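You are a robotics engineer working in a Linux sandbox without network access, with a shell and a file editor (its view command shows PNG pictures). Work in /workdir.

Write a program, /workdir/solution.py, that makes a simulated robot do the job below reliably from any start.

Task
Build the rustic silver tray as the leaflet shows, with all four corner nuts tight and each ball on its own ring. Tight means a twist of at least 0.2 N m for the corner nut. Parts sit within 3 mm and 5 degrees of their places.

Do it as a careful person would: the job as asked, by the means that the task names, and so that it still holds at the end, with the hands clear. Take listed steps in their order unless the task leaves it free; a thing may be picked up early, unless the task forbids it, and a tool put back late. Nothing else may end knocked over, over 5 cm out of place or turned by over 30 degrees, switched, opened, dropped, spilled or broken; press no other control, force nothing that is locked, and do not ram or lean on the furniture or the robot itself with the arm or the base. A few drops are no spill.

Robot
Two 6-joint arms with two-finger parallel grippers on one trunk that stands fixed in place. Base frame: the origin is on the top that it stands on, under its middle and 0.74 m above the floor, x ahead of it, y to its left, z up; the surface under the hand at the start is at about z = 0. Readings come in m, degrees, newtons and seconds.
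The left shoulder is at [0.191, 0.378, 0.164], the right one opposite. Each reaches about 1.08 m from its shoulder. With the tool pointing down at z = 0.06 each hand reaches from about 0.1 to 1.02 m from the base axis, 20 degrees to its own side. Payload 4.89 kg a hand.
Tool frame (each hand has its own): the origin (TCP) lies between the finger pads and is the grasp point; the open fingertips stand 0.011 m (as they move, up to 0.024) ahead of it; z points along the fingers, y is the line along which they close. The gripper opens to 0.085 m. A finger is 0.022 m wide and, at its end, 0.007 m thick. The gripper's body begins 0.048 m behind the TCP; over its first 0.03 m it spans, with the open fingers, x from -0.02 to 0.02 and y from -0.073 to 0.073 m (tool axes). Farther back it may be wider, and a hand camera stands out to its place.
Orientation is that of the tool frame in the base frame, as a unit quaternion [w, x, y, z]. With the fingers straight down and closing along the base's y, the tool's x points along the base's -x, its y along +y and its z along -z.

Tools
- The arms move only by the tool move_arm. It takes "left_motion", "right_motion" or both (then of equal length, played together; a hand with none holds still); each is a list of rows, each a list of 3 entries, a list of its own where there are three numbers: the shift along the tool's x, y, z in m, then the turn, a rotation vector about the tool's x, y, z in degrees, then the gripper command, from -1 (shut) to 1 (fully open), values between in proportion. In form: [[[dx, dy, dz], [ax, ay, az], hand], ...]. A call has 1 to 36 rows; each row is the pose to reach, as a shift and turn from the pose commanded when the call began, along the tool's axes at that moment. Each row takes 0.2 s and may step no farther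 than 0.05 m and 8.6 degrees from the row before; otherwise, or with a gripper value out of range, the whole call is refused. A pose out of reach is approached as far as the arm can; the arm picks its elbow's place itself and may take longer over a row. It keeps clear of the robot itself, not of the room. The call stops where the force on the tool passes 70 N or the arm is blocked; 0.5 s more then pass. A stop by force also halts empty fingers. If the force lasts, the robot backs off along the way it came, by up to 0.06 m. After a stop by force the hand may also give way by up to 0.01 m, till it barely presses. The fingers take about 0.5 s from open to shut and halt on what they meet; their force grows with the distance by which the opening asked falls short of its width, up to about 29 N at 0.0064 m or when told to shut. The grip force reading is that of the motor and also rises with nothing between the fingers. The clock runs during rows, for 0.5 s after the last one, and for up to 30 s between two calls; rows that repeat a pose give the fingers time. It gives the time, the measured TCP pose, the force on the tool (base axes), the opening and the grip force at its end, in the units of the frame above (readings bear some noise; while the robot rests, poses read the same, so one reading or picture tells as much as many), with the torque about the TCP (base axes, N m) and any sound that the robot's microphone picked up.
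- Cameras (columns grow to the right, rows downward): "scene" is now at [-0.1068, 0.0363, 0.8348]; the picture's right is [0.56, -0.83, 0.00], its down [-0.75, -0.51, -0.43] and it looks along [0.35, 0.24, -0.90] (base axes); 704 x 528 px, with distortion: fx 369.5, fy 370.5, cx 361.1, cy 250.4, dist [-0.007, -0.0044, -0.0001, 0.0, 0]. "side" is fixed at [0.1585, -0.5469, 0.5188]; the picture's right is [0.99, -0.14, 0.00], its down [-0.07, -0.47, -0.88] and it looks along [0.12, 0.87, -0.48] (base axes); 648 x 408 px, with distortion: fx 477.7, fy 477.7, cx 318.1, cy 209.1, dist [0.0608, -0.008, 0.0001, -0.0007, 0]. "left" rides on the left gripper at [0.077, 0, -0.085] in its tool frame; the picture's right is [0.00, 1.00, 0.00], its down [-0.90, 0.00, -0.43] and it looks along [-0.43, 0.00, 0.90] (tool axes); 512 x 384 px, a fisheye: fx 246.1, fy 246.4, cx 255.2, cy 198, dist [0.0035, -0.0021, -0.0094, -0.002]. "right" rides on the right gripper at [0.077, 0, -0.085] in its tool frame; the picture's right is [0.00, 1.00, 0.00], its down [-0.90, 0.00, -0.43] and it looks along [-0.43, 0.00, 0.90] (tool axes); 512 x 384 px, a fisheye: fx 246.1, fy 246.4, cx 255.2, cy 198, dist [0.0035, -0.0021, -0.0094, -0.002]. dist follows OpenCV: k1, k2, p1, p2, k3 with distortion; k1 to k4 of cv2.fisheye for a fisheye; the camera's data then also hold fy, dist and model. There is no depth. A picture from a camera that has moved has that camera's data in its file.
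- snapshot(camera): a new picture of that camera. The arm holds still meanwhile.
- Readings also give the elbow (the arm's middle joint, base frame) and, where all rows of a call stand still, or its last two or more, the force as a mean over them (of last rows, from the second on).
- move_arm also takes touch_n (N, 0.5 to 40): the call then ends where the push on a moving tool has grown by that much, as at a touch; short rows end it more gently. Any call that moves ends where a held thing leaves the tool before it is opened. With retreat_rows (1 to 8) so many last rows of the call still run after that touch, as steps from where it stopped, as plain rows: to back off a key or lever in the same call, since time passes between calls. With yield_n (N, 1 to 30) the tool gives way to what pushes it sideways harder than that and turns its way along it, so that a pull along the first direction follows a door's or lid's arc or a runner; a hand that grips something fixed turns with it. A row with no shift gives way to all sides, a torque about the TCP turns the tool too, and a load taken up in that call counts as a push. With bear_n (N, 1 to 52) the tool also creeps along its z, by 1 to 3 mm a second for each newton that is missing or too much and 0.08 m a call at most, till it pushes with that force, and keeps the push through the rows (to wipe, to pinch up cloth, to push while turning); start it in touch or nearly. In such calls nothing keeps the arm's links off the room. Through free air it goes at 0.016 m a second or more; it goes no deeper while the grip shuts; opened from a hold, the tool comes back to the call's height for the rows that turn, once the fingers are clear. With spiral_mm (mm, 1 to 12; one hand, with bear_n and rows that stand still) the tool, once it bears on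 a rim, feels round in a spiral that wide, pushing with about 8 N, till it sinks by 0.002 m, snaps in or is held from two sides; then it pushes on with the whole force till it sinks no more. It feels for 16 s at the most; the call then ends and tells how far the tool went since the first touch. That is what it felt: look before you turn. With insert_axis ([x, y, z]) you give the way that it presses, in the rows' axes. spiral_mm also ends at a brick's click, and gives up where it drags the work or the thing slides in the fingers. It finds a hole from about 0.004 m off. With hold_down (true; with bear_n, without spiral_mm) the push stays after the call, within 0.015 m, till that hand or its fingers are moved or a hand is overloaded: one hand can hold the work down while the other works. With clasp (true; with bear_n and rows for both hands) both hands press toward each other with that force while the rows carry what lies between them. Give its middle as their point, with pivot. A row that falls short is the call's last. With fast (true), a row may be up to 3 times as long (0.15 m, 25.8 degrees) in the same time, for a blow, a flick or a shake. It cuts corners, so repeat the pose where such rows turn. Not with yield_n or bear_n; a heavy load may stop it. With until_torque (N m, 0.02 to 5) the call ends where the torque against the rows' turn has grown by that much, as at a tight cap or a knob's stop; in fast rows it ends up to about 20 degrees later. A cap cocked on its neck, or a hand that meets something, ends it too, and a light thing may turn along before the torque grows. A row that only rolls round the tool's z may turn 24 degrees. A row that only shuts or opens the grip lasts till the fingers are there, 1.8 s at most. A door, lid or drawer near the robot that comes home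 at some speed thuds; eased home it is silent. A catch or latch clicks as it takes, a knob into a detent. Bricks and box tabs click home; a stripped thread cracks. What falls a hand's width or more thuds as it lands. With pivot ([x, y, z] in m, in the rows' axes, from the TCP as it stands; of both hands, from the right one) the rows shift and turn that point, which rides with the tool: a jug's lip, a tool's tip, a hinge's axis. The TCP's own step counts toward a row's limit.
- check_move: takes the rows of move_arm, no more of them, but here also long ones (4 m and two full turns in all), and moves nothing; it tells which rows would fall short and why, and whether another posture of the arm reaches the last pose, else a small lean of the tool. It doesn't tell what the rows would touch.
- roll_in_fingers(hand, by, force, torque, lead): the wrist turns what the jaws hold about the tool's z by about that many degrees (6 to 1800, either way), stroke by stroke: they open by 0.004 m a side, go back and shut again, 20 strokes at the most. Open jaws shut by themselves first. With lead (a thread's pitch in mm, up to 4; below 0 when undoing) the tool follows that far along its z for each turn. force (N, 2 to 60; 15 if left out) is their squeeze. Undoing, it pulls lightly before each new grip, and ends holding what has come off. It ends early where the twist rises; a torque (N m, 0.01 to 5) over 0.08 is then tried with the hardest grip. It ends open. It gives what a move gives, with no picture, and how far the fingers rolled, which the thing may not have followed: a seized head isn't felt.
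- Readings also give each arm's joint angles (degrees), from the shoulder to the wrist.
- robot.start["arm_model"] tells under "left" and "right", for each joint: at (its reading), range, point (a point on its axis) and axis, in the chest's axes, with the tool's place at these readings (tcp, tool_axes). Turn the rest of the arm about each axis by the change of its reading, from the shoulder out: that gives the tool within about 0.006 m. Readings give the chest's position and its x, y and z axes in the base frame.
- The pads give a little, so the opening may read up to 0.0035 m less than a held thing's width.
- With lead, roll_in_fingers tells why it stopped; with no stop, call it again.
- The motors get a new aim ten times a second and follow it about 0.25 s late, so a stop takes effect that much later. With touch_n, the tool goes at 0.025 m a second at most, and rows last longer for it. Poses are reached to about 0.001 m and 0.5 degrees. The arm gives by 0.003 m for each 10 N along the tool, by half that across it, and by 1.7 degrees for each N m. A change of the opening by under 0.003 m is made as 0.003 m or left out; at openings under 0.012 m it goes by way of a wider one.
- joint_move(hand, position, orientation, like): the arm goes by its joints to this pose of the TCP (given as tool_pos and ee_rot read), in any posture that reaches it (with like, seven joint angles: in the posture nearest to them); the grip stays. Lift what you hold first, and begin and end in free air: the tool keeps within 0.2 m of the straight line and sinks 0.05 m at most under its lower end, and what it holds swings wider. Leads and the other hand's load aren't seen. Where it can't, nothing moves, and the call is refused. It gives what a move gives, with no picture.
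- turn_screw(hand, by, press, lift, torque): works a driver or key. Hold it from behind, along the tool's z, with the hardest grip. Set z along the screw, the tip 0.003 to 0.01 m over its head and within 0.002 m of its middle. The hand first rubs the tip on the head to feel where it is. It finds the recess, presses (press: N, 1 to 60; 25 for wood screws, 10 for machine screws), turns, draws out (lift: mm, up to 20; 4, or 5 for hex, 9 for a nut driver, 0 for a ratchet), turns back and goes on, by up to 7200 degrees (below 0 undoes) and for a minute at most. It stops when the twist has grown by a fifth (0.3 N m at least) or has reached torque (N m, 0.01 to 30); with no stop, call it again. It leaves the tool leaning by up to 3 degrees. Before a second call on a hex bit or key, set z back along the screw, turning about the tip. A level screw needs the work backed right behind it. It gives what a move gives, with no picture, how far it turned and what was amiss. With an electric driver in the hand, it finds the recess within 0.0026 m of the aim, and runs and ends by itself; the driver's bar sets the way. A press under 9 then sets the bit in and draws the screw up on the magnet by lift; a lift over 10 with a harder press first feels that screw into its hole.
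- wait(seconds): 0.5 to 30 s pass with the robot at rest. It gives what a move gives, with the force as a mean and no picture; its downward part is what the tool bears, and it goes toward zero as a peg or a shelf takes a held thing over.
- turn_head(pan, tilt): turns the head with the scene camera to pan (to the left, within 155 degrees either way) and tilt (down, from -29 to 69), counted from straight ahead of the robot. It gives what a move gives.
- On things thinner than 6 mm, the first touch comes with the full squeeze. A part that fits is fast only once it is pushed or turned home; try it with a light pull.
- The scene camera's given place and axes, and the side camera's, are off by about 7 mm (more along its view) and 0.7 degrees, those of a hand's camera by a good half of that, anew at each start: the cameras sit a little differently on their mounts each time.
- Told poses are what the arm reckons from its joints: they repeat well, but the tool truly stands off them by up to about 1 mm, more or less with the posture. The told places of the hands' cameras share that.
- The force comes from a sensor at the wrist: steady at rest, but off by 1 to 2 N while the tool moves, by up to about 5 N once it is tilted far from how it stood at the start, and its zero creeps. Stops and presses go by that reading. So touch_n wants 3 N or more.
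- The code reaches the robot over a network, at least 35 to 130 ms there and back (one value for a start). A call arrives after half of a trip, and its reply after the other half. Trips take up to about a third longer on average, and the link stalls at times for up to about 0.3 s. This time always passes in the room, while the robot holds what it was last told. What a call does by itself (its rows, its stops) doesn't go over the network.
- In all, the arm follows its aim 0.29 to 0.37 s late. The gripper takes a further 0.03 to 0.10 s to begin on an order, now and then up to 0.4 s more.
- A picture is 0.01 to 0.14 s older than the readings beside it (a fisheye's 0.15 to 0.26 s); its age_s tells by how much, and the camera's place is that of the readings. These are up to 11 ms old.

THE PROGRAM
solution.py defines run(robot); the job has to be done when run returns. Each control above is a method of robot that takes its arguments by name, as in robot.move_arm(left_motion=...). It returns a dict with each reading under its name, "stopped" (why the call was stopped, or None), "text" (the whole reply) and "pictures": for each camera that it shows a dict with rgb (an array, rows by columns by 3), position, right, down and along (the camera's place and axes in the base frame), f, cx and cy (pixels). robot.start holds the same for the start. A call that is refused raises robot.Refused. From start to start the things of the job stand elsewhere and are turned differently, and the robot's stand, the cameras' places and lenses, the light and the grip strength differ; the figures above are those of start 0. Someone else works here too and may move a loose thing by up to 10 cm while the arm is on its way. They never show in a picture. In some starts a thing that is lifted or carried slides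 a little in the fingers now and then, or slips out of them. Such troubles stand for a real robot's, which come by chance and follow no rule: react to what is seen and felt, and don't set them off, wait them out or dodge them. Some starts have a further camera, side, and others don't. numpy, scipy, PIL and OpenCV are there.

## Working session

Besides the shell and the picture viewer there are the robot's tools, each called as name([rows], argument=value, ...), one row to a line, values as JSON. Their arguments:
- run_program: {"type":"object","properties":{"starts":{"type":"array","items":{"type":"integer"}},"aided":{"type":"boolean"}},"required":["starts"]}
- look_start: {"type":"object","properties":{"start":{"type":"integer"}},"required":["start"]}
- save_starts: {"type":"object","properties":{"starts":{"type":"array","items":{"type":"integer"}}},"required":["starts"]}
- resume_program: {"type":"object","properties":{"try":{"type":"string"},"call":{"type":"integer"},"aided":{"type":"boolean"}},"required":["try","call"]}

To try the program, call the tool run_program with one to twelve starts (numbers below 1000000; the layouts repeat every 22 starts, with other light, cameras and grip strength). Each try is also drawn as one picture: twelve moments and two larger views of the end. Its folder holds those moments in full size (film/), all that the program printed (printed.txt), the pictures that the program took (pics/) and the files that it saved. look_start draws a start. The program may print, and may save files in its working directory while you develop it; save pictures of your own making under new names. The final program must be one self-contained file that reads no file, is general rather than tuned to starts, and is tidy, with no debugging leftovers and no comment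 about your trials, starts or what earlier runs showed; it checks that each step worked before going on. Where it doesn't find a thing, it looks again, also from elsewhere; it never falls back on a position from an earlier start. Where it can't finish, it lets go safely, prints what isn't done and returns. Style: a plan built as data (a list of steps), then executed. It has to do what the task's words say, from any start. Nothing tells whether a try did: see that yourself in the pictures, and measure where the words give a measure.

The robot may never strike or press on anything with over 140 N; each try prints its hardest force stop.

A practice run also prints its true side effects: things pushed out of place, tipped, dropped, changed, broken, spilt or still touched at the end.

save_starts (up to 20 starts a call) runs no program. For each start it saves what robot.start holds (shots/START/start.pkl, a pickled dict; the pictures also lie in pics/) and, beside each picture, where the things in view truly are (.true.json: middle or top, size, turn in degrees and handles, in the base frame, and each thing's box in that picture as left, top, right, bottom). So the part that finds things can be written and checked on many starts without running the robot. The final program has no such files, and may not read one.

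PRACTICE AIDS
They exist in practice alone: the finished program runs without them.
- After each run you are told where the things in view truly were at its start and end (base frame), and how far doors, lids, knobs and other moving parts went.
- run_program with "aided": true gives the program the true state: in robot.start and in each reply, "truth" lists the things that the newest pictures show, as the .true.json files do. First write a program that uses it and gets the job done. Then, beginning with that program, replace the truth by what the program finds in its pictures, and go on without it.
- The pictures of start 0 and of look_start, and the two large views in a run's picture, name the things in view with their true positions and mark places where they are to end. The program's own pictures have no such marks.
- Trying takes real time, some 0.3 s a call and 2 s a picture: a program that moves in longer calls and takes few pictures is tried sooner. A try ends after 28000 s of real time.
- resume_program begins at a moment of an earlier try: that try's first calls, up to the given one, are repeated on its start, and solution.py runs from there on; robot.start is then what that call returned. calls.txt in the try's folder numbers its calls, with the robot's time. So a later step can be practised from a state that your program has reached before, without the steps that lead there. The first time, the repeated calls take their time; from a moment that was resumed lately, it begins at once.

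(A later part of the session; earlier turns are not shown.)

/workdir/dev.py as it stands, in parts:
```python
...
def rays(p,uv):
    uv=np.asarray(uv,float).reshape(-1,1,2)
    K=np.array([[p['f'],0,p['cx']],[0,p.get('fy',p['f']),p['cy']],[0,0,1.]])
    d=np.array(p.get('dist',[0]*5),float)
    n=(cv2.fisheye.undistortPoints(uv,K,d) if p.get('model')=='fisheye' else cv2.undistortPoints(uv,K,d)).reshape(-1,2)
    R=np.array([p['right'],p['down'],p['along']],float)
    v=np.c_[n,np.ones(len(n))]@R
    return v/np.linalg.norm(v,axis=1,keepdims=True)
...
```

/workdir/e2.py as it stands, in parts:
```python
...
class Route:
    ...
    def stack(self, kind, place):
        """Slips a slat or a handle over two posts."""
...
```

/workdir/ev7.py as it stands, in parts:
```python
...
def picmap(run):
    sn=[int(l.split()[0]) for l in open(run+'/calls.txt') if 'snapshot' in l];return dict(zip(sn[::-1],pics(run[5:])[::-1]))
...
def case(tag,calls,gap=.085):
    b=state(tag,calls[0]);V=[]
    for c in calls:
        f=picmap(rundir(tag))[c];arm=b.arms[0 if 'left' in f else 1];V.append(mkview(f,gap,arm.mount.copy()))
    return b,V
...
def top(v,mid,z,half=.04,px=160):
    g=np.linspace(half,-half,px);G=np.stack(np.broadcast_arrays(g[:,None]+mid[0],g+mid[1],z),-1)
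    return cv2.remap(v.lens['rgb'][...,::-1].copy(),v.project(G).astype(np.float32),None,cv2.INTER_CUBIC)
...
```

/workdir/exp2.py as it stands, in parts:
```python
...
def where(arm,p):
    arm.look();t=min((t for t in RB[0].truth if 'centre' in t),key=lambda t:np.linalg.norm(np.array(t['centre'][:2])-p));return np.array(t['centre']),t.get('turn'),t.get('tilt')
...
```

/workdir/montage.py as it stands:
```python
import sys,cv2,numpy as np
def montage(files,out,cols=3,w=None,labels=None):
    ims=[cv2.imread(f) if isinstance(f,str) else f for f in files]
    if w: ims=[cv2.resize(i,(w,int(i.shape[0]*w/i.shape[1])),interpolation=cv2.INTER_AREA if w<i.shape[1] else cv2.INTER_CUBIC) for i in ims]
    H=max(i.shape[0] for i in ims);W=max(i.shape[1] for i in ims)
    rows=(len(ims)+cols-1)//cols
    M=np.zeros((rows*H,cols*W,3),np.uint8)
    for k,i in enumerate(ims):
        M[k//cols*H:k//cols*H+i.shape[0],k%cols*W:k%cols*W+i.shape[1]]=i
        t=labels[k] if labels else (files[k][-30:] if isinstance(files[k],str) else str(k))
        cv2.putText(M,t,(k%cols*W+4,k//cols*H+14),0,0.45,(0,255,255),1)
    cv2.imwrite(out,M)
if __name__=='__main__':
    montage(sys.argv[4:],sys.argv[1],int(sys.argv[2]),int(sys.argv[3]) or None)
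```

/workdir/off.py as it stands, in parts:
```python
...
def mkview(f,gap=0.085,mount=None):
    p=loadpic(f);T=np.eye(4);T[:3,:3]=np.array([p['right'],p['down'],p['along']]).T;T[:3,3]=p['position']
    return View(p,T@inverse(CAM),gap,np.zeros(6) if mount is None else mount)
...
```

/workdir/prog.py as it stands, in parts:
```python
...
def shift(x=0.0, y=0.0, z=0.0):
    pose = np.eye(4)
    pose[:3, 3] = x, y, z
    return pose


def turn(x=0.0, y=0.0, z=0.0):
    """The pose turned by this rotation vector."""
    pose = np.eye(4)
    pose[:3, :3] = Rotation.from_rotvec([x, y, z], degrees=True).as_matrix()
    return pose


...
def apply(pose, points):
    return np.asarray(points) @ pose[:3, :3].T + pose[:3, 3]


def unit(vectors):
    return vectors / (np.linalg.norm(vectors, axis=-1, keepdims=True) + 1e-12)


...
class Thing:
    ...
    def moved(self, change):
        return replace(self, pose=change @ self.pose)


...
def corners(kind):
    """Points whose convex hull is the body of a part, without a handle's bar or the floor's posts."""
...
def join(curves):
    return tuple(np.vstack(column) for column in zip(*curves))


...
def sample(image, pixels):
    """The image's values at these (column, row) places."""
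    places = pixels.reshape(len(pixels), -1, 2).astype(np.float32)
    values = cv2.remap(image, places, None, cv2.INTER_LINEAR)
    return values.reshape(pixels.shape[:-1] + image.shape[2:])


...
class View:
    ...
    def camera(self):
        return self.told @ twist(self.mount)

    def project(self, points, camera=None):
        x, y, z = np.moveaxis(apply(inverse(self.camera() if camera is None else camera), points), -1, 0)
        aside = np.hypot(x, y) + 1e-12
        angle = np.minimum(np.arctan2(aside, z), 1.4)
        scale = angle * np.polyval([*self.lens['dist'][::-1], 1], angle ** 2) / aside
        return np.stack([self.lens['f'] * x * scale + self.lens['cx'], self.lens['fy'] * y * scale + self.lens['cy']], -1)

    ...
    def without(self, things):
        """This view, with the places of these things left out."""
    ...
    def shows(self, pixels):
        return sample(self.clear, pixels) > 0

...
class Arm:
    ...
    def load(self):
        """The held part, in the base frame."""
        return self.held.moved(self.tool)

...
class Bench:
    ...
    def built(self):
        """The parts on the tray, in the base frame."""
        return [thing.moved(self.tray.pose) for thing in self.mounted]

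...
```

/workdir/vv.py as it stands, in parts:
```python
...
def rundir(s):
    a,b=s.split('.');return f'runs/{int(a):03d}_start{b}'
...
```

```bash
cd /workdir && cat vv.py; ls runs/033_start30 | head -20; ls runs/033_start30/pics | head -80; cat runs/033_start30/printed.txt; cat ev7.py; cat ev8.py
```

```text
"""vv.py cols width RUN:call[:crop] ... draws logged fits (crop = x0,y0,x1,y1); suffix r on call = raw"""
import sys,pickle
from off import *
import devrun
def picfile(run,call):
    sn=[int(l.split()[0]) for l in open(run+'/calls.txt') if 'snapshot' in l];fs=pics(run[5:])
    return dict(zip(sn[::-1],fs[::-1]))[call]
def load(run,call):
    F=pickle.load(open(run+'/fits.pkl','rb'))
    fs=[f for f in F if f[0]==call]
    p=loadpic(picfile(run,call))
    if not fs: return mkview(picfile(run,call)),[]
    v=View(p,fs[-1][2],0.022,fs[-1][1]);v.clear=np.unpackbits(fs[-1][3])[:v.clear.size].reshape(v.clear.shape)
    K=devrun.KINDS;th={}
    for f in sorted(fs,key=lambda f:-f[6]): th.setdefault((f[4],f[8]),Thing(K[f[4]],f[5],f[6],tuple(Thing(K[n],q) for n,q in f[7])))
    return v,list(th.values())
def rundir(s):
    a,b=s.split('.');return f'runs/{int(a):03d}_start{b}'
if __name__=='__main__':
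    ims=[];lab=[]
    for a in sys.argv[3:]:
        a=a.split(':');raw=a[1].endswith('r');v,th=load(rundir(a[0]),int(a[1].rstrip('r')))
        crop=eval(a[2]) if len(a)>2 else None;k=4 if crop else 2
        im=draw(v,[] if raw else th,k,mask=not raw)
        if crop: im=im[crop[1]*k:crop[3]*k,crop[0]*k:crop[2]*k]
        ims.append(im);lab.append(a[0]+':'+a[1])
    montage(ims,'v/m1.png',int(sys.argv[1]),int(sys.argv[2]),lab)
calls.txt
film
film.png
fits.pkl
log.txt
pics
printed.txt
rec.pkl
solution.py
283_right.json
283_right.png
285_right.json
285_right.png
287_right.json
287_right.png
292_right.json
292_right.png
300_right.json
300_right.png
302_right.json
302_right.png
304_right.json
304_right.png
306_right.json
306_right.png
309_right.json
309_right.png
311_right.json
311_right.png
318_right.json
318_right.png
320_right.json
320_right.png
324_right.json
324_right.png
326_right.json
326_right.png
331_right.json
331_right.png
337_right.json
337_right.png
339_right.json
339_right.png
341_right.json
341_right.png
344_right.json
344_right.png
347_right.json
347_right.png
349_right.json
349_right.png
356_right.json
356_right.png
358_right.json
358_right.png
362_right.json
362_right.png
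364_right.json
364_right.png
370_right.json
370_right.png
376_right.json
376_right.png
379_right.json
379_right.png
381_right.json
381_right.png
383_right.json
383_right.png
385_right.json
385_right.png
387_right.json
387_right.png
394_right.json
394_right.png
396_right.json
396_right.png
400_right.json
400_right.png
402_right.json
402_right.png
407_right.json
407_right.png
414_right.json
414_right.png
416_right.json
416_right.png
419_right.json
419_right.png
['(476.6,-524.1,7.4 y-0.00 t0.0)', '(427.4,-518.6,7.7 y-0.00 t0.0)', '(331.3,-523.4,7.7 y-0.00 t0.0)', '(232.9,-507.7,7.8 y-0.00 t0.0)']
weight 0.29999999999999993
0 laid (400.0,30.0,8.0 y20.00 t0.0) (397.4,31.8,8.0 y19.96 t0.0) 0.05
0 the fingers missed the cap nut on its side
weight 0.3
1 laid (330.0,90.0,8.0 y-100.00 t0.0) (330.3,91.6,8.0 y-100.07 t0.0) 0.06
1 the fingers missed the cap nut on its side
weight -0.19999999999999996
2 laid (420.0,140.0,8.0 y140.00 t0.0) (418.1,139.0,8.0 y140.02 t0.0) 0.07
2 the fingers missed the cap nut on its side
weight 0.5
3 laid (300.0,170.0,8.0 y-30.00 t0.0) (305.8,169.8,8.0 y-30.08 t0.0) 0.06
3 the fingers missed the cap nut on its side
[(0, 'held up', [253]), (0, 'far', [260, 262, 264, 266]), (0, 'near', [268, 270]), (1, 'held up', [289]), (1, 'far', [295, 297, 299, 301]), (1, 'near', [304, 306]), (2, 'held up', [326]), (2, 'far', [332, 334, 336, 338]), (2, 'near', [340, 342]), (3, 'held up', [361]), (3, 'far', [368, 370, 372, 374]), (3, 'near', [376, 378])]
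real 156
"""offline cases from runs: bench state + views"""
import pickle,re,glob,sys,time,functools
from off import *
import devrun
from devrun import ps
from vv import rundir
class FR: n=0;truth=None
devrun.RB[0]=FR;P.fit=devrun._fit
@functools.lru_cache(None)
def picmap(run):
    sn=[int(l.split()[0]) for l in open(run+'/calls.txt') if 'snapshot' in l];return dict(zip(sn[::-1],pics(run[5:])[::-1]))
def state(tag,call):
    run=rundir(tag);st=[int(b) for a,b in re.findall(r'\[(\d+)\] == step (\d+)',open(run+'/log.txt').read()) if int(a)<call][-1]
    b=pickle.load(open(f'{run}/state{st}.pkl','rb'));b.step=st
    return b
def case(tag,calls,gap=.085):
    b=state(tag,calls[0]);V=[]
    for c in calls:
        f=picmap(rundir(tag))[c];arm=b.arms[0 if 'left' in f else 1];V.append(mkview(f,gap,arm.mount.copy()))
    return b,V
def pairs(tag):
    """calls of look_twice pairs"""
    pm=picmap(rundir(tag));cs=sorted(pm);out=[];import json
    z={c:json.load(open(pm[c][:-4]+'.json'))['position'][2] for c in cs};i=0
    while i<len(cs)-1:
        a,b=cs[i:i+2]
        if b-a==2 and .28<z[a]<.32 and abs(z[a]-z[b])<.002: out.append((a,b));i+=2
        else: i+=1
    return out
def top(v,mid,z,half=.04,px=160):
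    g=np.linspace(half,-half,px);G=np.stack(np.broadcast_arrays(g[:,None]+mid[0],g+mid[1],z),-1)
    return cv2.remap(v.lens['rgb'][...,::-1].copy(),v.project(G).astype(np.float32),None,cv2.INTER_CUBIC)
if __name__=='__main__':
    for t in ['32.30','32.33','32.37','32.40','32.36','32.27']: print(t,[p for p in pairs(t) if p[0]>280])
    ims=[];lab=[]
    for t,cs,m,z in [('32.33',(500,502),(.360,-.178),.024),('32.37',(500,502),(.327,-.239),.024),('32.37',(544,546,548,677,679),(.327,-.239),.024),('32.40',(461,463,473,475),(.373,.42),.024),('32.33',(701,703),(.33,-.38),.012),('32.30',(399,401,496,498,507,509,515,517),(.51,-.29),.012),('32.40',(614,),(.544,-.041),.02),('32.40',(614,),(.5156,.103),.02),('32.40',(371,373),(.454,.096),.02)]:
        b,V=case(t,cs)
        for c,v in zip(cs,V): ims.append(top(v,m,z,px=240));lab.append(f'{t}:{c}')
    montage(ims,'v/m1.png',7,240,lab)
from ev7 import *
_o=P.outline
MODE={'inner':False}
def outline2(kind,eye):
    if NUT in (kind,kind.upright):
        rim=silhouette(corners(kind),eye,48)
        return [edge(rim,'any')]
    return _o(kind,eye)
P.outline=outline2
TN=TOPPLED[NUT]
def both(V,xy,z):
    sp=[.004,.004,.002,0,0,0]
    u=refit(Thing(NUT,shift(*xy,z)),V,sp)
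    t=max((refit(Thing(TN,shift(*u.pose[:2,3],z)@turn(z=y)),V,sp[:5]+[15]) for y in range(0,360,30)),key=lambda t:t.score)
    return u,t
def show(tag,cs,xy,z,gap=.085):
    b,V=case(tag,cs,gap);V=[v.without(b.built()) for v in V];u,t=both(V,xy,z)
    print(tag,cs,'UP %.2f'%u.score,ps(u.pose),' TOP %.2f'%t.score,ps(t.pose),flush=True);return V,u,t
if __name__=='__main__':
    ims=[];lab=[]
    L=[('32.33',(500,502),(.360,-.178),.012),('32.33',(514,516),(.360,-.178),.012,.06),('32.37',(500,502),(.327,-.239),.012),('32.37',(514,516),(.327,-.239),.012),('32.37',(542,544),(.327,-.239),.012,.06),('32.37',(677,679),(.327,-.239),.012),('32.37',(681,683),(.327,-.239),.012,.06),('32.40',(461,463),(.373,.42),.012),('32.40',(473,475),(.373,.42),.012,.06),('32.33',(701,703),(.333,-.38),.0),('32.33',(747,749),(.333,-.38),.0,.06),('32.30',(515,517),(.516,-.30),.0),('32.40',(371,373),(.454,.096),.008),('32.40',(502,504),(.454,.096),.008,.06)]
    for tag in ['32.30','32.37','32.40','32.27','30.17']:
        for c,x,y,z in re.findall(r'choose cap nut.*\n\[(\d+)\]   examine True \(([-\d.]+),([-\d.]+),([-\d.]+)',open(rundir(tag)+'/log.txt').read())[:3]:
            L.append((tag,(int(c)-2,int(c)),(float(x)/1e3,float(y)/1e3),round(float(z)/8)*.008,.06))
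    for a in L:
        V,u,t=show(*a)
        for v in V:
            im=draw(v,[max(u,t,key=lambda t:t.score)],4,label=False);c=(v.project(u.pose[:3,3]+[0,0,.012])*4).astype(int);im=cv2.copyMakeBorder(im,100,100,100,100,0)
            ims.append(im[c[1]:c[1]+200,c[0]:c[0]+200]);lab.append(f'{a[0]}:{a[1][0]}')
    montage(ims,'v/m1.png',10,190,lab)
```

```bash
cd /workdir && cat off.py | head -50; grep snapshot runs/033_start30/calls.txt | tail -62 | awk '{printf "%s ",$1}'; echo; cat > t14.py <<'E'
from ev7 import *
run='runs/033_start30';R=pickle.load(open(run+'/rec.pkl','rb'));pm=picmap(run)
b=pickle.load(open('runs/032_start30/state10.pkl','rb'));m=b.arms[1].mount
ims=[];lab=[]
for tag,what,cs,pose in R:
    if what=='held up': continue
    for c in cs[:2]+cs[3:]:
        v=mkview(pm[c],.085,m.copy());ims.append(top(v,pose[:2,3],.02,half=.09,px=330));lab.append(f'{tag} {what} {c}')
montage(ims,'v/m1.png',5,330,lab)
E
python3 t14.py
```

```text
"""offline helpers"""
import json,glob,cv2,numpy as np
from prog import *
import prog as P
from dev import loadpic
from montage import montage
np.set_printoptions(precision=2,suppress=True,linewidth=200)
c,s=np.cos(np.radians(25.57)),np.sin(np.radians(25.57))
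CAM=np.eye(4);CAM[:3,:3]=np.array([[0,1,0],[-c,0,-s],[-s,0,c]]).T;CAM[:3,3]=[.077,0,-.085]
def mkview(f,gap=0.085,mount=None):
    p=loadpic(f);T=np.eye(4);T[:3,:3]=np.array([p['right'],p['down'],p['along']]).T;T[:3,3]=p['position']
    return View(p,T@inverse(CAM),gap,np.zeros(6) if mount is None else mount)
def pics(run): return [f for f in sorted(glob.glob(f'runs/{run}/pics/*.png'),key=lambda f:int(f.split('/')[-1].split('_')[0])) if '/000_' not in f]
def draw(v,things,k=2,mask=True,label=True):
    im=cv2.resize(v.lens['rgb'][...,::-1],None,fx=k,fy=k,interpolation=cv2.INTER_CUBIC)
    if mask:
        cs,_=cv2.findContours(cv2.resize(v.clear,None,fx=k,fy=k,interpolation=0),cv2.RETR_LIST,cv2.CHAIN_APPROX_SIMPLE);cv2.drawContours(im,cs,-1,(255,128,0),1)
    for t in things:
        for p,_,_ in v.outline(t):
            for u in (v.project(apply(t.pose,p))+.5)*k-.5: cv2.circle(im,(int(round(u[0])),int(round(u[1]))),1 if k>2 else 0,(0,0,255),-1)
        u=v.project(t.pose[:3,3])*k
        if label: cv2.putText(im,f'{t.kind.name[:5]} {t.score:.2f}',(int(u[0])-25,int(u[1])),0,0.4,(0,255,0),1)
    return im
ALL=[FLOOR,LONG_SLAT,SHORT_SLAT,HANDLE,NUT,RING,WHITE_BALL,LARGE_BALL,SMALL_BALL,GOLD_BALL]
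194 196 198 200 205 207 209 215 217 219 221 223 228 230 234 240 242 244 246 248 253 260 262 264 266 268 270 277 279 282 284 289 295 297 299 301 304 306 313 315 318 320 326 332 334 336 338 340 342 349 351 354 356 361 368 370 372 374 376 378 387 389 
```

View /workdir/v/m1.png

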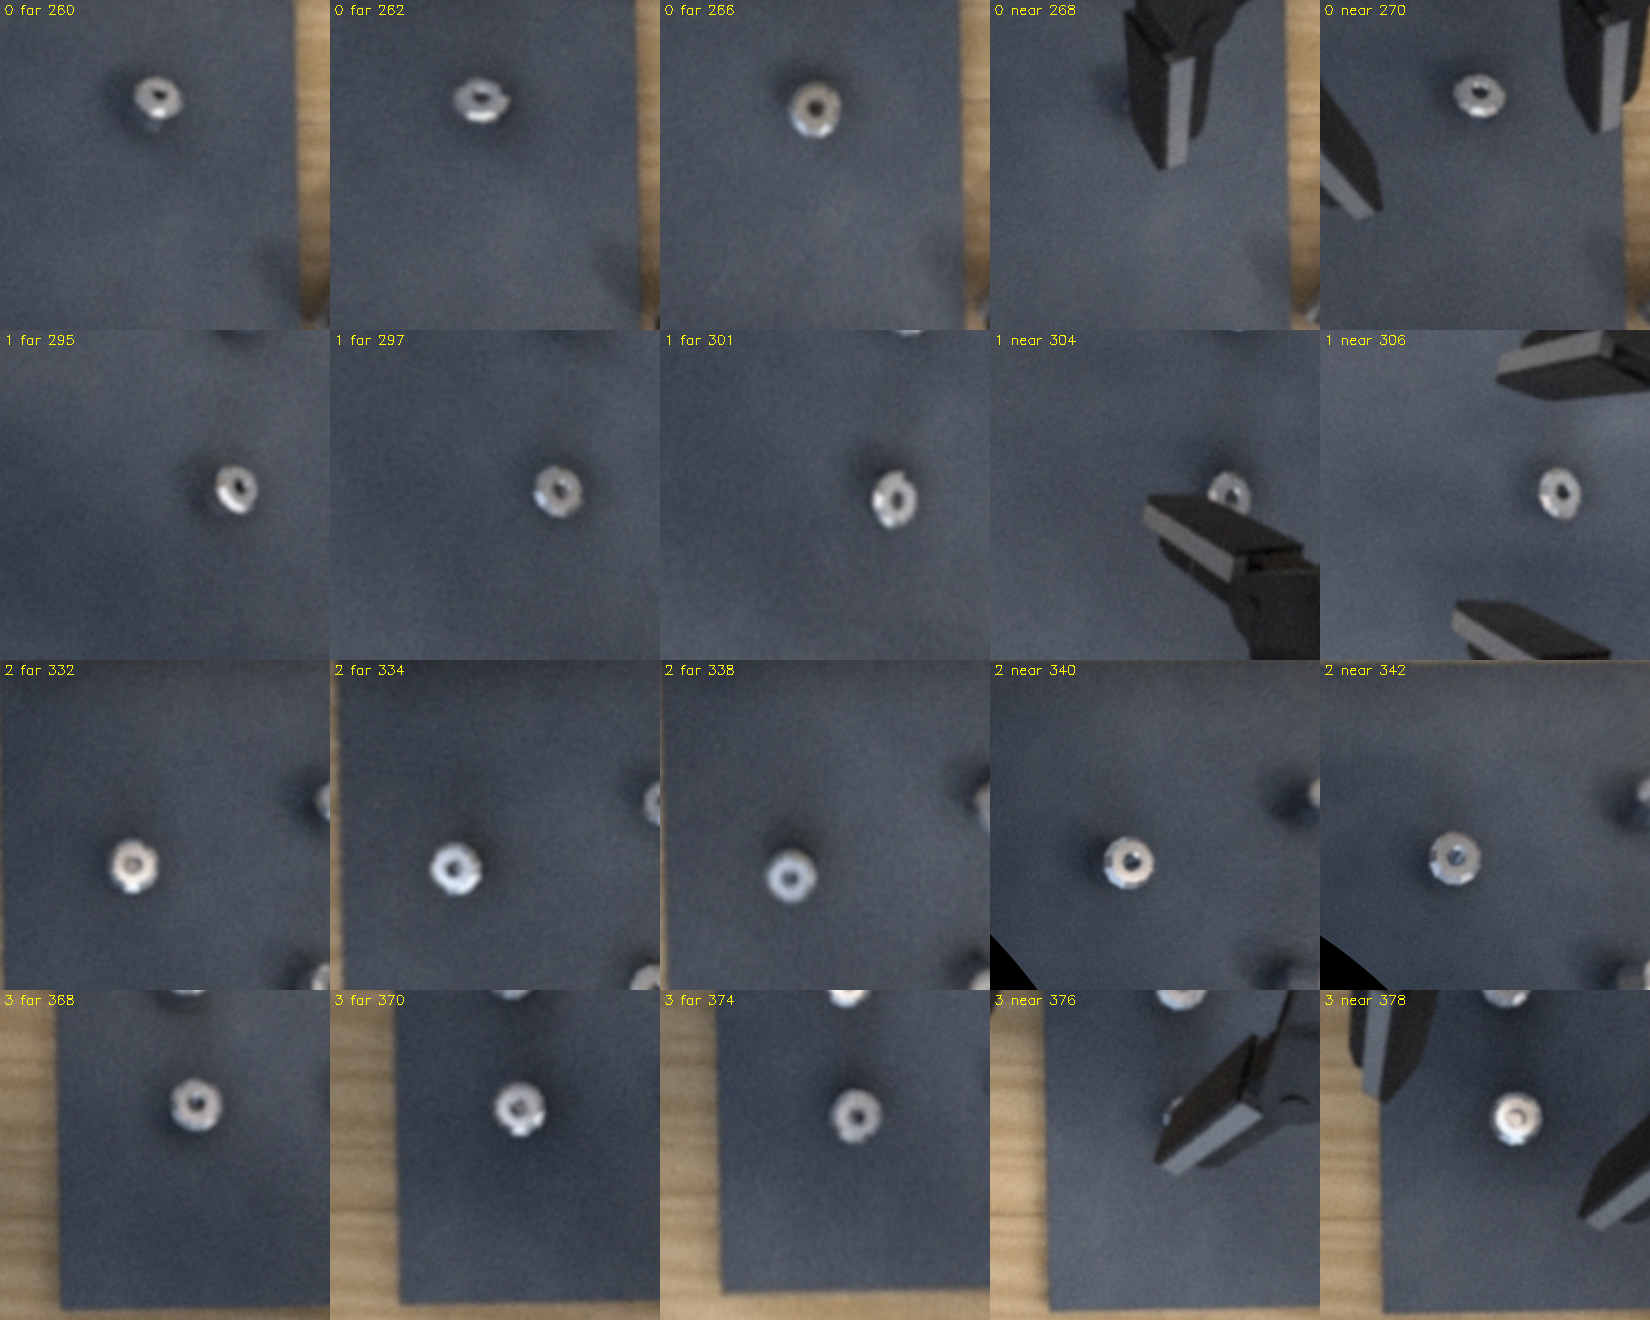

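```bash
cd /workdir && cat > t15.py <<'E'
from ev7 import *
def crop(v,p,half=.03,px=240):
    c=v.project(np.array(p));d=np.linalg.norm(v.camera()[:3,3]-p);h=half/d*250
    g=np.linspace(-h,h,px);G=np.stack(np.broadcast_arrays(g[None,:]+c[0],g[:,None]+c[1]),-1).astype(np.float32)
    return cv2.remap(v.lens['rgb'][...,::-1].copy(),G,None,cv2.INTER_CUBIC)
if __name__=='__main__':
    run='runs/033_start30';pm=picmap(run)
    b=pickle.load(open('runs/032_start30/state10.pkl','rb'));m=b.arms[1].mount
    ims=[];lab=[]
    for cs,p in [((246,248),(.4766,-.5241,.02)),((282,284),(.4274,-.5186,.02)),((318,320),(.3313,-.5234,.02)),((270,),(.438,.038,.02)),((306,),(.332,.05,.02)),((340,342),(.41,.166,.02)),((378,),(.32,.152,.02))]:
        for c in cs: ims.append(crop(mkview(pm[c],.06,m.copy()),p));lab.append(f'33:{c}')
    for t,cs,p in [('32.33',(500,502,514,516),(.360,-.178,.024)),('32.37',(514,516,542,544,681,683),(.327,-.239,.024)),('32.40',(461,463,473,475),(.373,.42,.024)),('32.33',(701,703,747,749),(.333,-.38,.012)),('32.30',(515,517),(.516,-.30,.012)),('32.40',(371,373,502,504),(.454,.096,.02))]:
        b,V=case(t,cs)
        for c,v in zip(cs,V): ims.append(crop(v,p));lab.append(f'{t}:{c}')
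    montage(ims,'v/m1.png',7,240,lab)
E
python3 t15.py
```

```text
(no output)
```

View /workdir/v/m1.png

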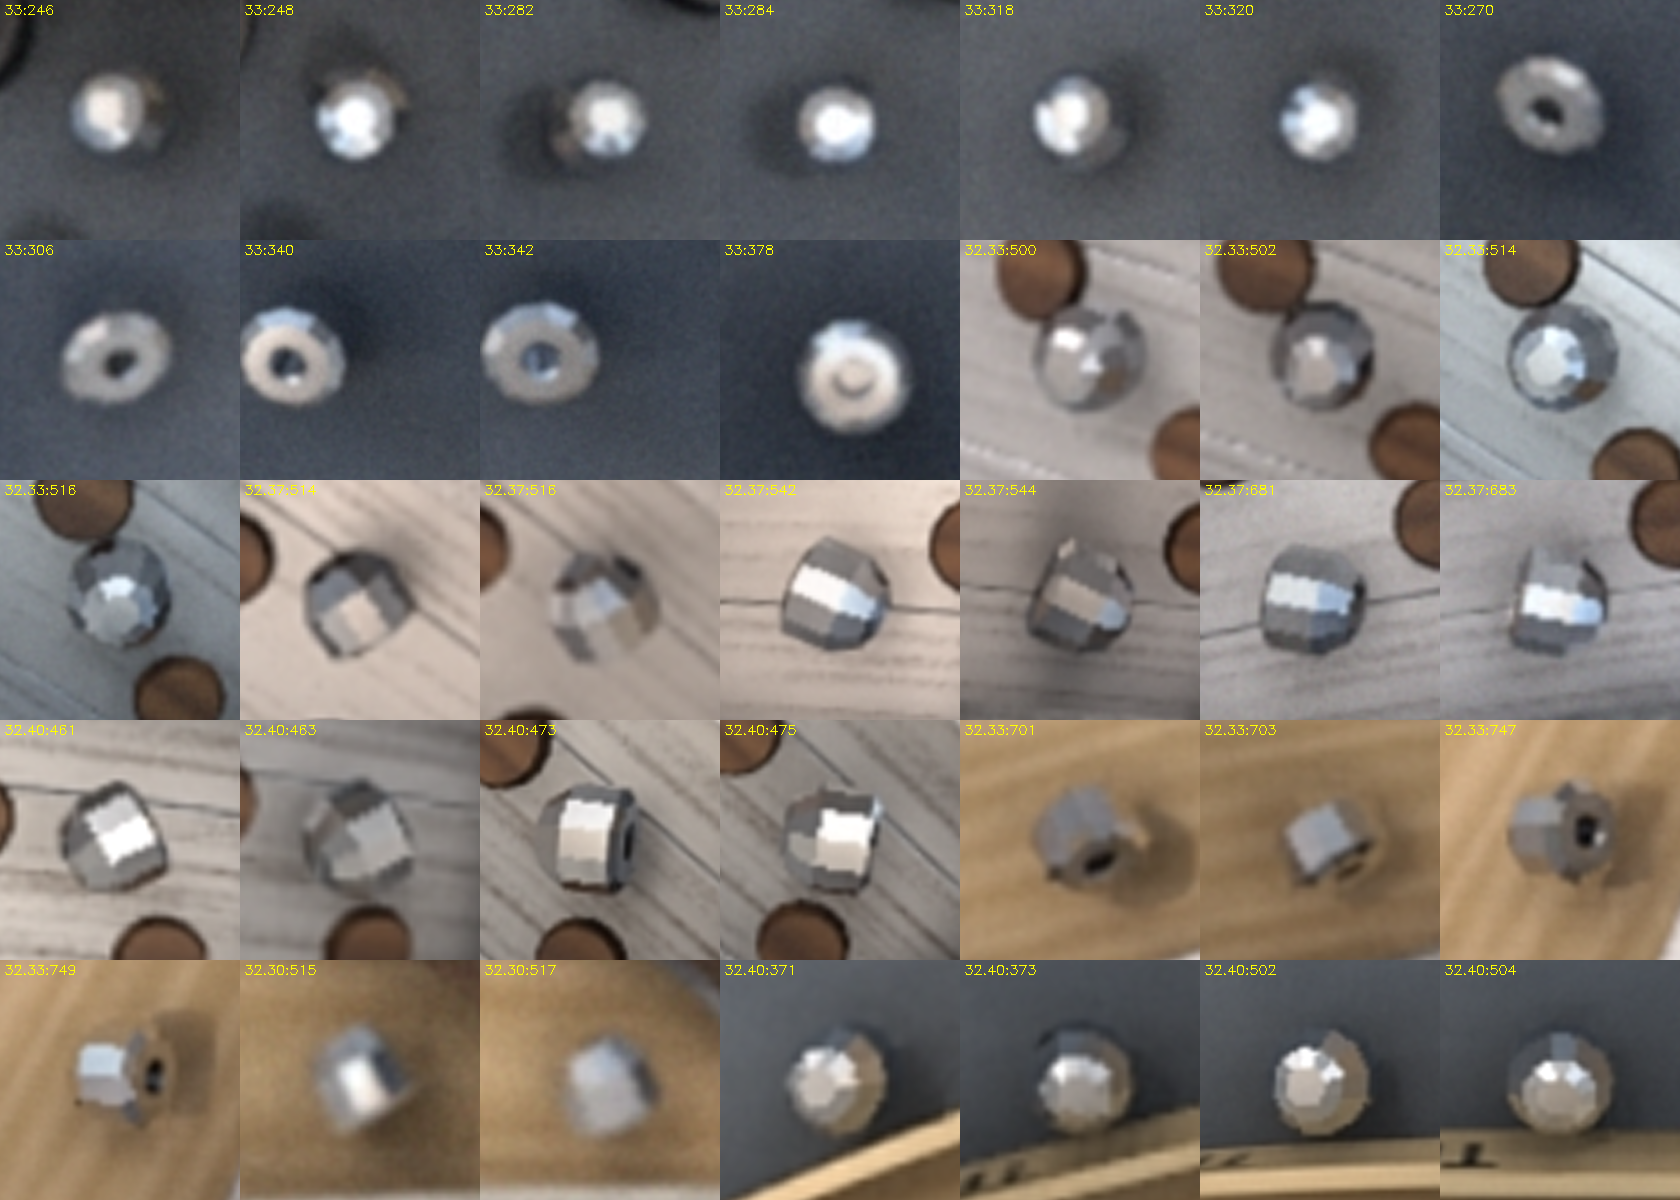

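```bash
cd /workdir && grep -n "note\|looked" runs/033_start30/log.txt | cut -c1-260 | head -20; cat > ev9.py <<'E'
from t15 import *
BORE=.0042
def facets():
    prof=np.array([(0,0),*NUT_PROFILE,(0,NUT.height)]);run=unit(np.diff(prof,axis=0));N=[];D=[]
    for (r,z),(a,b) in zip(prof,run):
        for t in np.radians(np.arange(0,360,22.5 if b else 360)):
            N.append([b*np.cos(t),b*np.sin(t),-a]);D.append(b*r-a*z)
    return np.array(N,np.float32),np.array(D,np.float32)
FN,FD=facets()
def render(pose,eye,points):
    e=apply(inverse(pose),eye);rays=unit(apply(inverse(pose),points)-e).astype(np.float32)
    along=rays@FN.T;t=(FD-FN@e).astype(np.float32)/along
    enter=np.where(along<0,t,-9);face=enter.argmax(-1);depth=enter.max(-1)
    hit=depth<np.where(along>0,t,9).min(-1)
    n=FN[face];up=(rays-2*(rays*n).sum(-1,keepdims=True)*n)@pose[2,:3]
    bore=hit&(face==0)&(np.linalg.norm((e+rays*depth[...,None])[...,:2],axis=-1)<BORE)
    return hit,up,bore
def restpose(tip):
    p=turn(y=tip)@shift(z=-.011);return shift(z=-apply(p,corners(NUT))[:,2].min())@p
CFG=dict(lo=0,hi=.3,lin=0,win=.019,blur=.7)
def maps(v,xy,z,poses,reach=8):
    R=22;g=np.arange(-R-reach,R+reach+1)*.001
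    G=np.stack(np.broadcast_arrays(g[:,None]+xy[0],g+xy[1],z+.013),-1);px=v.project(G)
    sh=v.shows(px).astype(np.float32)[...,None]
    if CFG['lin']:
        im=sample(v.image,px);l=im.mean(-1,keepdims=True);im=np.concatenate([np.sqrt(l),(im-l)[...,::2]/np.sqrt(l)*1.2],-1).astype(np.float32)
    else: im=sample(v.tones,px)*np.float32([1,1.5,1.5])
    im=np.concatenate([im*sh,sh],-1);sq=(im[...,:3]**2).sum(-1)
    eye=v.camera()[:3,3];core=G[reach:-reach,reach:-reach];mid=G[R+reach,R+reach]
    win=(np.linalg.norm(np.cross(core-mid,unit(mid-eye)),axis=-1)<CFG['win']).astype(np.float32)
    F=lambda a,k:cv2.filter2D(a,-1,k.astype(np.float32))[R:-R,R:-R]
    pw=lambda k:(lambda s:(s[...,:3]**2).sum(-1)/(s[...,3]+1e-2))(F(im,k))
    base=pw(win);var=F(sq,win)-base;n=F(im,win)[...,3]
    out=[]
    for p in poses:
        hit,up,bore=render(shift(*xy,z)@p,eye,core);sky=hit&~bore&(up>CFG['lo'])
        cl=[win*c for c in (~hit,sky,bore,hit&~sky&~bore)]
        out.append((sum(pw(c) for c in cl if c.any())-base)/(var+n*.03**2+1e-3))
    return np.array(out),n/win.sum()
def rank(V,xy,z,tips=(0,90,119,143,180),step=15,reach=8):
    H=[(t,y) for t in tips for y in range(0,360,step if t%180 else 360)]
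    M=[maps(v,xy,z,[turn(z=y)@restpose(t) for t,y in H],reach) for v in V]
    S=sum(m*w for m,w in M)/sum(w for m,w in M);res={}
    for (t,y),s in zip(H,S):
        if s.max()>res.get(t,(-1,))[0]: res[t]=(s.max(),y,np.array(np.unravel_index(s.argmax(),s.shape))-reach)
    return res
def cases():
    run='runs/033_start30';pm=picmap(run)
    b=pickle.load(open('runs/032_start30/state10.pkl','rb'));m=b.arms[1].mount
    for cs,p,tr in [((246,248),(.4766,-.5241),0),((282,284),(.4274,-.5186),0),((318,320),(.3313,-.5234),0),((260,262,264,266),(.436,.035),143),((270,),(.436,.035),143),((295,297,299,301),(.332,.052),143),((304,306),(.332,.052),143),((332,334,336,338),(.402,.157),180),((340,342),(.402,.157),180),((368,370,372,374),(.324,.154),180),((376,378),(.324,.154),180)]:
        yield f'33:{cs[0]}',[mkview(pm[c],.06 if len(cs)<4 else .085,m.copy()) for c in cs],p,.008,tr
    L=[('32.33',(500,502),(.360,-.178),.012,0),('32.33',(514,516),(.360,-.178),.012,0,.06),('32.37',(500,502),(.327,-.239),.012,90),('32.37',(514,516),(.327,-.239),.012,90),('32.37',(542,544),(.327,-.239),.012,90,.06),('32.37',(677,679),(.327,-.239),.012,90),('32.37',(681,683),(.327,-.239),.012,90,.06),('32.40',(461,463),(.373,.42),.012,90),('32.40',(473,475),(.373,.42),.012,90,.06),('32.33',(701,703),(.333,-.38),.0,119),('32.33',(747,749),(.333,-.38),.0,119,.06),('32.30',(515,517),(.516,-.30),.0,90),('32.40',(371,373),(.454,.096),.008,0),('32.40',(502,504),(.454,.096),.008,0,.06)]
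    for tag in ['32.30','32.37','32.40','32.27','32.36','30.17']:
        for c,x,y,z in re.findall(r'choose cap nut.*\n\[(\d+)\]   examine True \(([-\d.]+),([-\d.]+),([-\d.]+)',open(rundir(tag)+'/log.txt').read())[:2]:
            L.append((tag,(int(c)-2,int(c)),(float(x)/1e3,float(y)/1e3),round(float(z)/8)*.008,0,.06))
    for tag,cs,p,z,tr,*g in L:
        b,V=case(tag,cs,*g);yield f'{tag}:{cs[0]}',[v.without(b.built()+[m.moved(b.tray.pose) for m in BARE_PEGS]) for v in V],p,z,tr
if __name__=='__main__':
    for a in sys.argv[1:]: exec(a)
    for name,V,p,z,tr in cases():
        t0=time.time();r=rank(V,p,z);best=max(r,key=lambda t:r[t][0])
        print(f'{name:10s} true {tr:3d} best {best:3d} y{r[best][1]:3d} {r[best][2]} ',' '.join('%.2f'%r[t][0] for t in r),'' if best==tr else '  <<<','%.1fs'%(time.time()-t0),flush=True)
E
python3 ev9.py
```

```text
5:[279]   note 
6:[279]   note cap nut(431.4,44.6,13.9 y-0.00 t0.0)0.51
7:[279]   looked round cap nut [397.  32.] missing False TILTED 
12:[315]   note 
13:[315]   note cap nut(330.8,55.4,15.6 y-0.00 t0.0)0.56 cap nut(431.0,43.8,13.4 y-0.00 t0.0)0.53
14:[315]   looked round cap nut [330.  92.] missing False TILTED 
19:[351]   note 
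20:[351]   note cap nut(397.0,158.1,16.2 y-0.00 t0.0)0.63 cap nut(431.1,44.7,15.2 y-0.00 t0.0)0.56 cap nut on its side(330.1,53.7,5.6 y26.98 t0.0)0.49
21:[351]   looked round cap nut [418. 139.] missing False TILTED 
26:[389]   note 
27:[389]   note cap nut(341.2,158.2,16.0 y-0.00 t0.0)0.60 cap nut on its side(399.1,157.2,7.5 y-102.76 t0.0)0.58 cap nut(333.0,51.5,6.6 y-0.00 t0.0)0.57 cap nut on its side(432.4,45.8,9.0 y74.29 t0.0)0.55
28:[389]   looked round cap nut [306. 170.] missing False TILTED 
33:246     true   0 best   0 y  0 [0 1]  0.78 0.67 0.72 0.65 0.53  1.7s
33:282     true   0 best   0 y  0 [-1  1]  0.77 0.64 0.74 0.62 0.53  1.7s
33:318     true   0 best   0 y  0 [-1  0]  0.77 0.63 0.74 0.65 0.54  1.8s
33:260     true 143 best 180 y  0 [-3 -1]  0.45 0.58 0.50 0.68 0.71   <<< 3.8s
33:270     true 143 best 143 y  0 [ 4 -1]  0.60 0.65 0.56 0.74 0.63  0.9s
33:295     true 143 best 180 y  0 [-1  1]  0.53 0.64 0.57 0.67 0.74   <<< 3.6s
33:304     true 143 best 143 y270 [-1 -6]  0.55 0.62 0.58 0.75 0.70  1.8s
33:332     true 180 best 180 y  0 [-6  0]  0.53 0.70 0.61 0.76 0.79  3.9s
33:340     true 180 best 180 y  0 [-8  3]  0.45 0.61 0.59 0.69 0.76  1.9s
33:368     true 180 best 180 y  0 [0 0]  0.53 0.68 0.60 0.72 0.80  3.9s
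33:376     true 180 best 143 y270 [ 0 -6]  0.76 0.77 0.75 0.79 0.74   <<< 1.9s
32.33:500  true   0 best   0 y  0 [-1  1]  0.47 0.38 0.41 0.42 0.32  1.9s
32.33:514  true   0 best   0 y  0 [ 0 -1]  0.47 0.35 0.44 0.45 0.24  2.0s
32.37:500  true  90 best 143 y 75 [0 2]  0.34 0.38 0.46 0.46 0.35   <<< 2.0s
32.37:514  true  90 best 119 y270 [0 1]  0.36 0.39 0.51 0.49 0.36   <<< 2.0s
32.37:542  true  90 best 143 y 90 [0 0]  0.22 0.24 0.32 0.38 0.24   <<< 2.0s
32.37:677  true  90 best 143 y105 [1 1]  0.31 0.26 0.43 0.47 0.27   <<< 1.9s
32.37:681  true  90 best 143 y 75 [2 2]  0.26 0.28 0.37 0.42 0.22   <<< 1.9s
32.40:461  true  90 best 119 y210 [-1 -1]  0.41 0.43 0.50 0.34 0.36   <<< 1.9s
32.40:473  true  90 best   0 y  0 [-1 -2]  0.39 0.39 0.39 0.37 0.24   <<< 1.8s
32.33:701  true 119 best  90 y270 [-2  5]  0.61 0.70 0.66 0.69 0.62   <<< 1.9s
32.33:747  true 119 best 119 y195 [-2  2]  0.41 0.44 0.58 0.52 0.36  1.8s
32.30:515  true  90 best 143 y 75 [1 6]  0.57 0.61 0.59 0.68 0.57   <<< 1.9s
32.40:371  true   0 best 119 y135 [-1  0]  0.56 0.56 0.59 0.54 0.50   <<< 1.8s
32.40:502  true   0 best   0 y  0 [0 0]  0.61 0.57 0.59 0.54 0.51  1.8s
32.30:246  true   0 best   0 y  0 [0 0]  0.74 0.67 0.73 0.62 0.54  1.8s
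32.30:317  true   0 best   0 y  0 [0 0]  0.75 0.68 0.74 0.62 0.50  1.7s
32.37:337  true   0 best 119 y105 [-1 -1]  0.70 0.64 0.72 0.68 0.54   <<< 1.8s
32.37:405  true   0 best   0 y  0 [0 0]  0.65 0.61 0.63 0.54 0.48  1.9s
32.40:276  true   0 best   0 y  0 [0 0]  0.73 0.66 0.68 0.61 0.49  2.0s
32.40:290  true   0 best   0 y  0 [0 0]  0.76 0.66 0.72 0.67 0.55  2.0s
32.27:440  true   0 best   0 y  0 [0 0]  0.73 0.67 0.72 0.62 0.55  1.9s
32.27:455  true   0 best   0 y  0 [0 0]  0.75 0.70 0.71 0.57 0.48  1.9s
32.36:357  true   0 best   0 y  0 [0 0]  0.70 0.64 0.65 0.60 0.46  1.5s
32.36:425  true   0 best   0 y  0 [0 0]  0.75 0.64 0.70 0.59 0.51  1.8s
30.17:301  true   0 best 119 y 90 [ 0 -1]  0.72 0.66 0.73 0.66 0.55   <<< 1.8s
30.17:378  true   0 best 143 y 45 [2 6]  0.63 0.60 0.61 0.64 0.47   <<< 1.9s
```

```bash
cd /workdir && cat > t16.py <<'E'
from ev9 import *
ims=[];lab=[]
want={'33:246':(0,0),'33:270':(143,0),'33:304':(143,270),'33:340':(180,0),'33:376':(180,0),'32.33:514':(0,0),'32.37:542':(90,90),'32.37:681':(90,75),'32.40:473':(90,210),'32.33:747':(119,195),'32.40:502':(0,0),'32.30:515':(90,75)}
for name,V,p,z,tr in cases():
    if name not in want: continue
    r=rank(V,p,z);
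    v=V[-1];best=max(r,key=lambda t:r[t][0])
    q=np.array(p)+r[tr][2]*.001
    g=np.linspace(.025,-.025,150);G=np.stack(np.broadcast_arrays(g[:,None]+q[0],g+q[1],z+.013),-1)
    ims.append(top(v,q,z+.013,.025,150));lab.append(name)
    for t in (tr,best if best!=tr else 119):
        hit,up,bore=render(shift(*(np.array(p)+r[t][2]*.001),z)@turn(z=r[t][1])@restpose(t),v.camera()[:3,3],G)
        im=np.where(hit,np.where(bore,0,np.where(up>0,130+125*up,60+30*up)),100).astype(np.uint8);ims.append(np.dstack([im]*3));lab.append(f'{t} y{r[t][1]} %.2f'%r[t][0])
montage(ims,'v/m1.png',9,180,lab)
E
python3 t16.py
```

```text
(no output)
```

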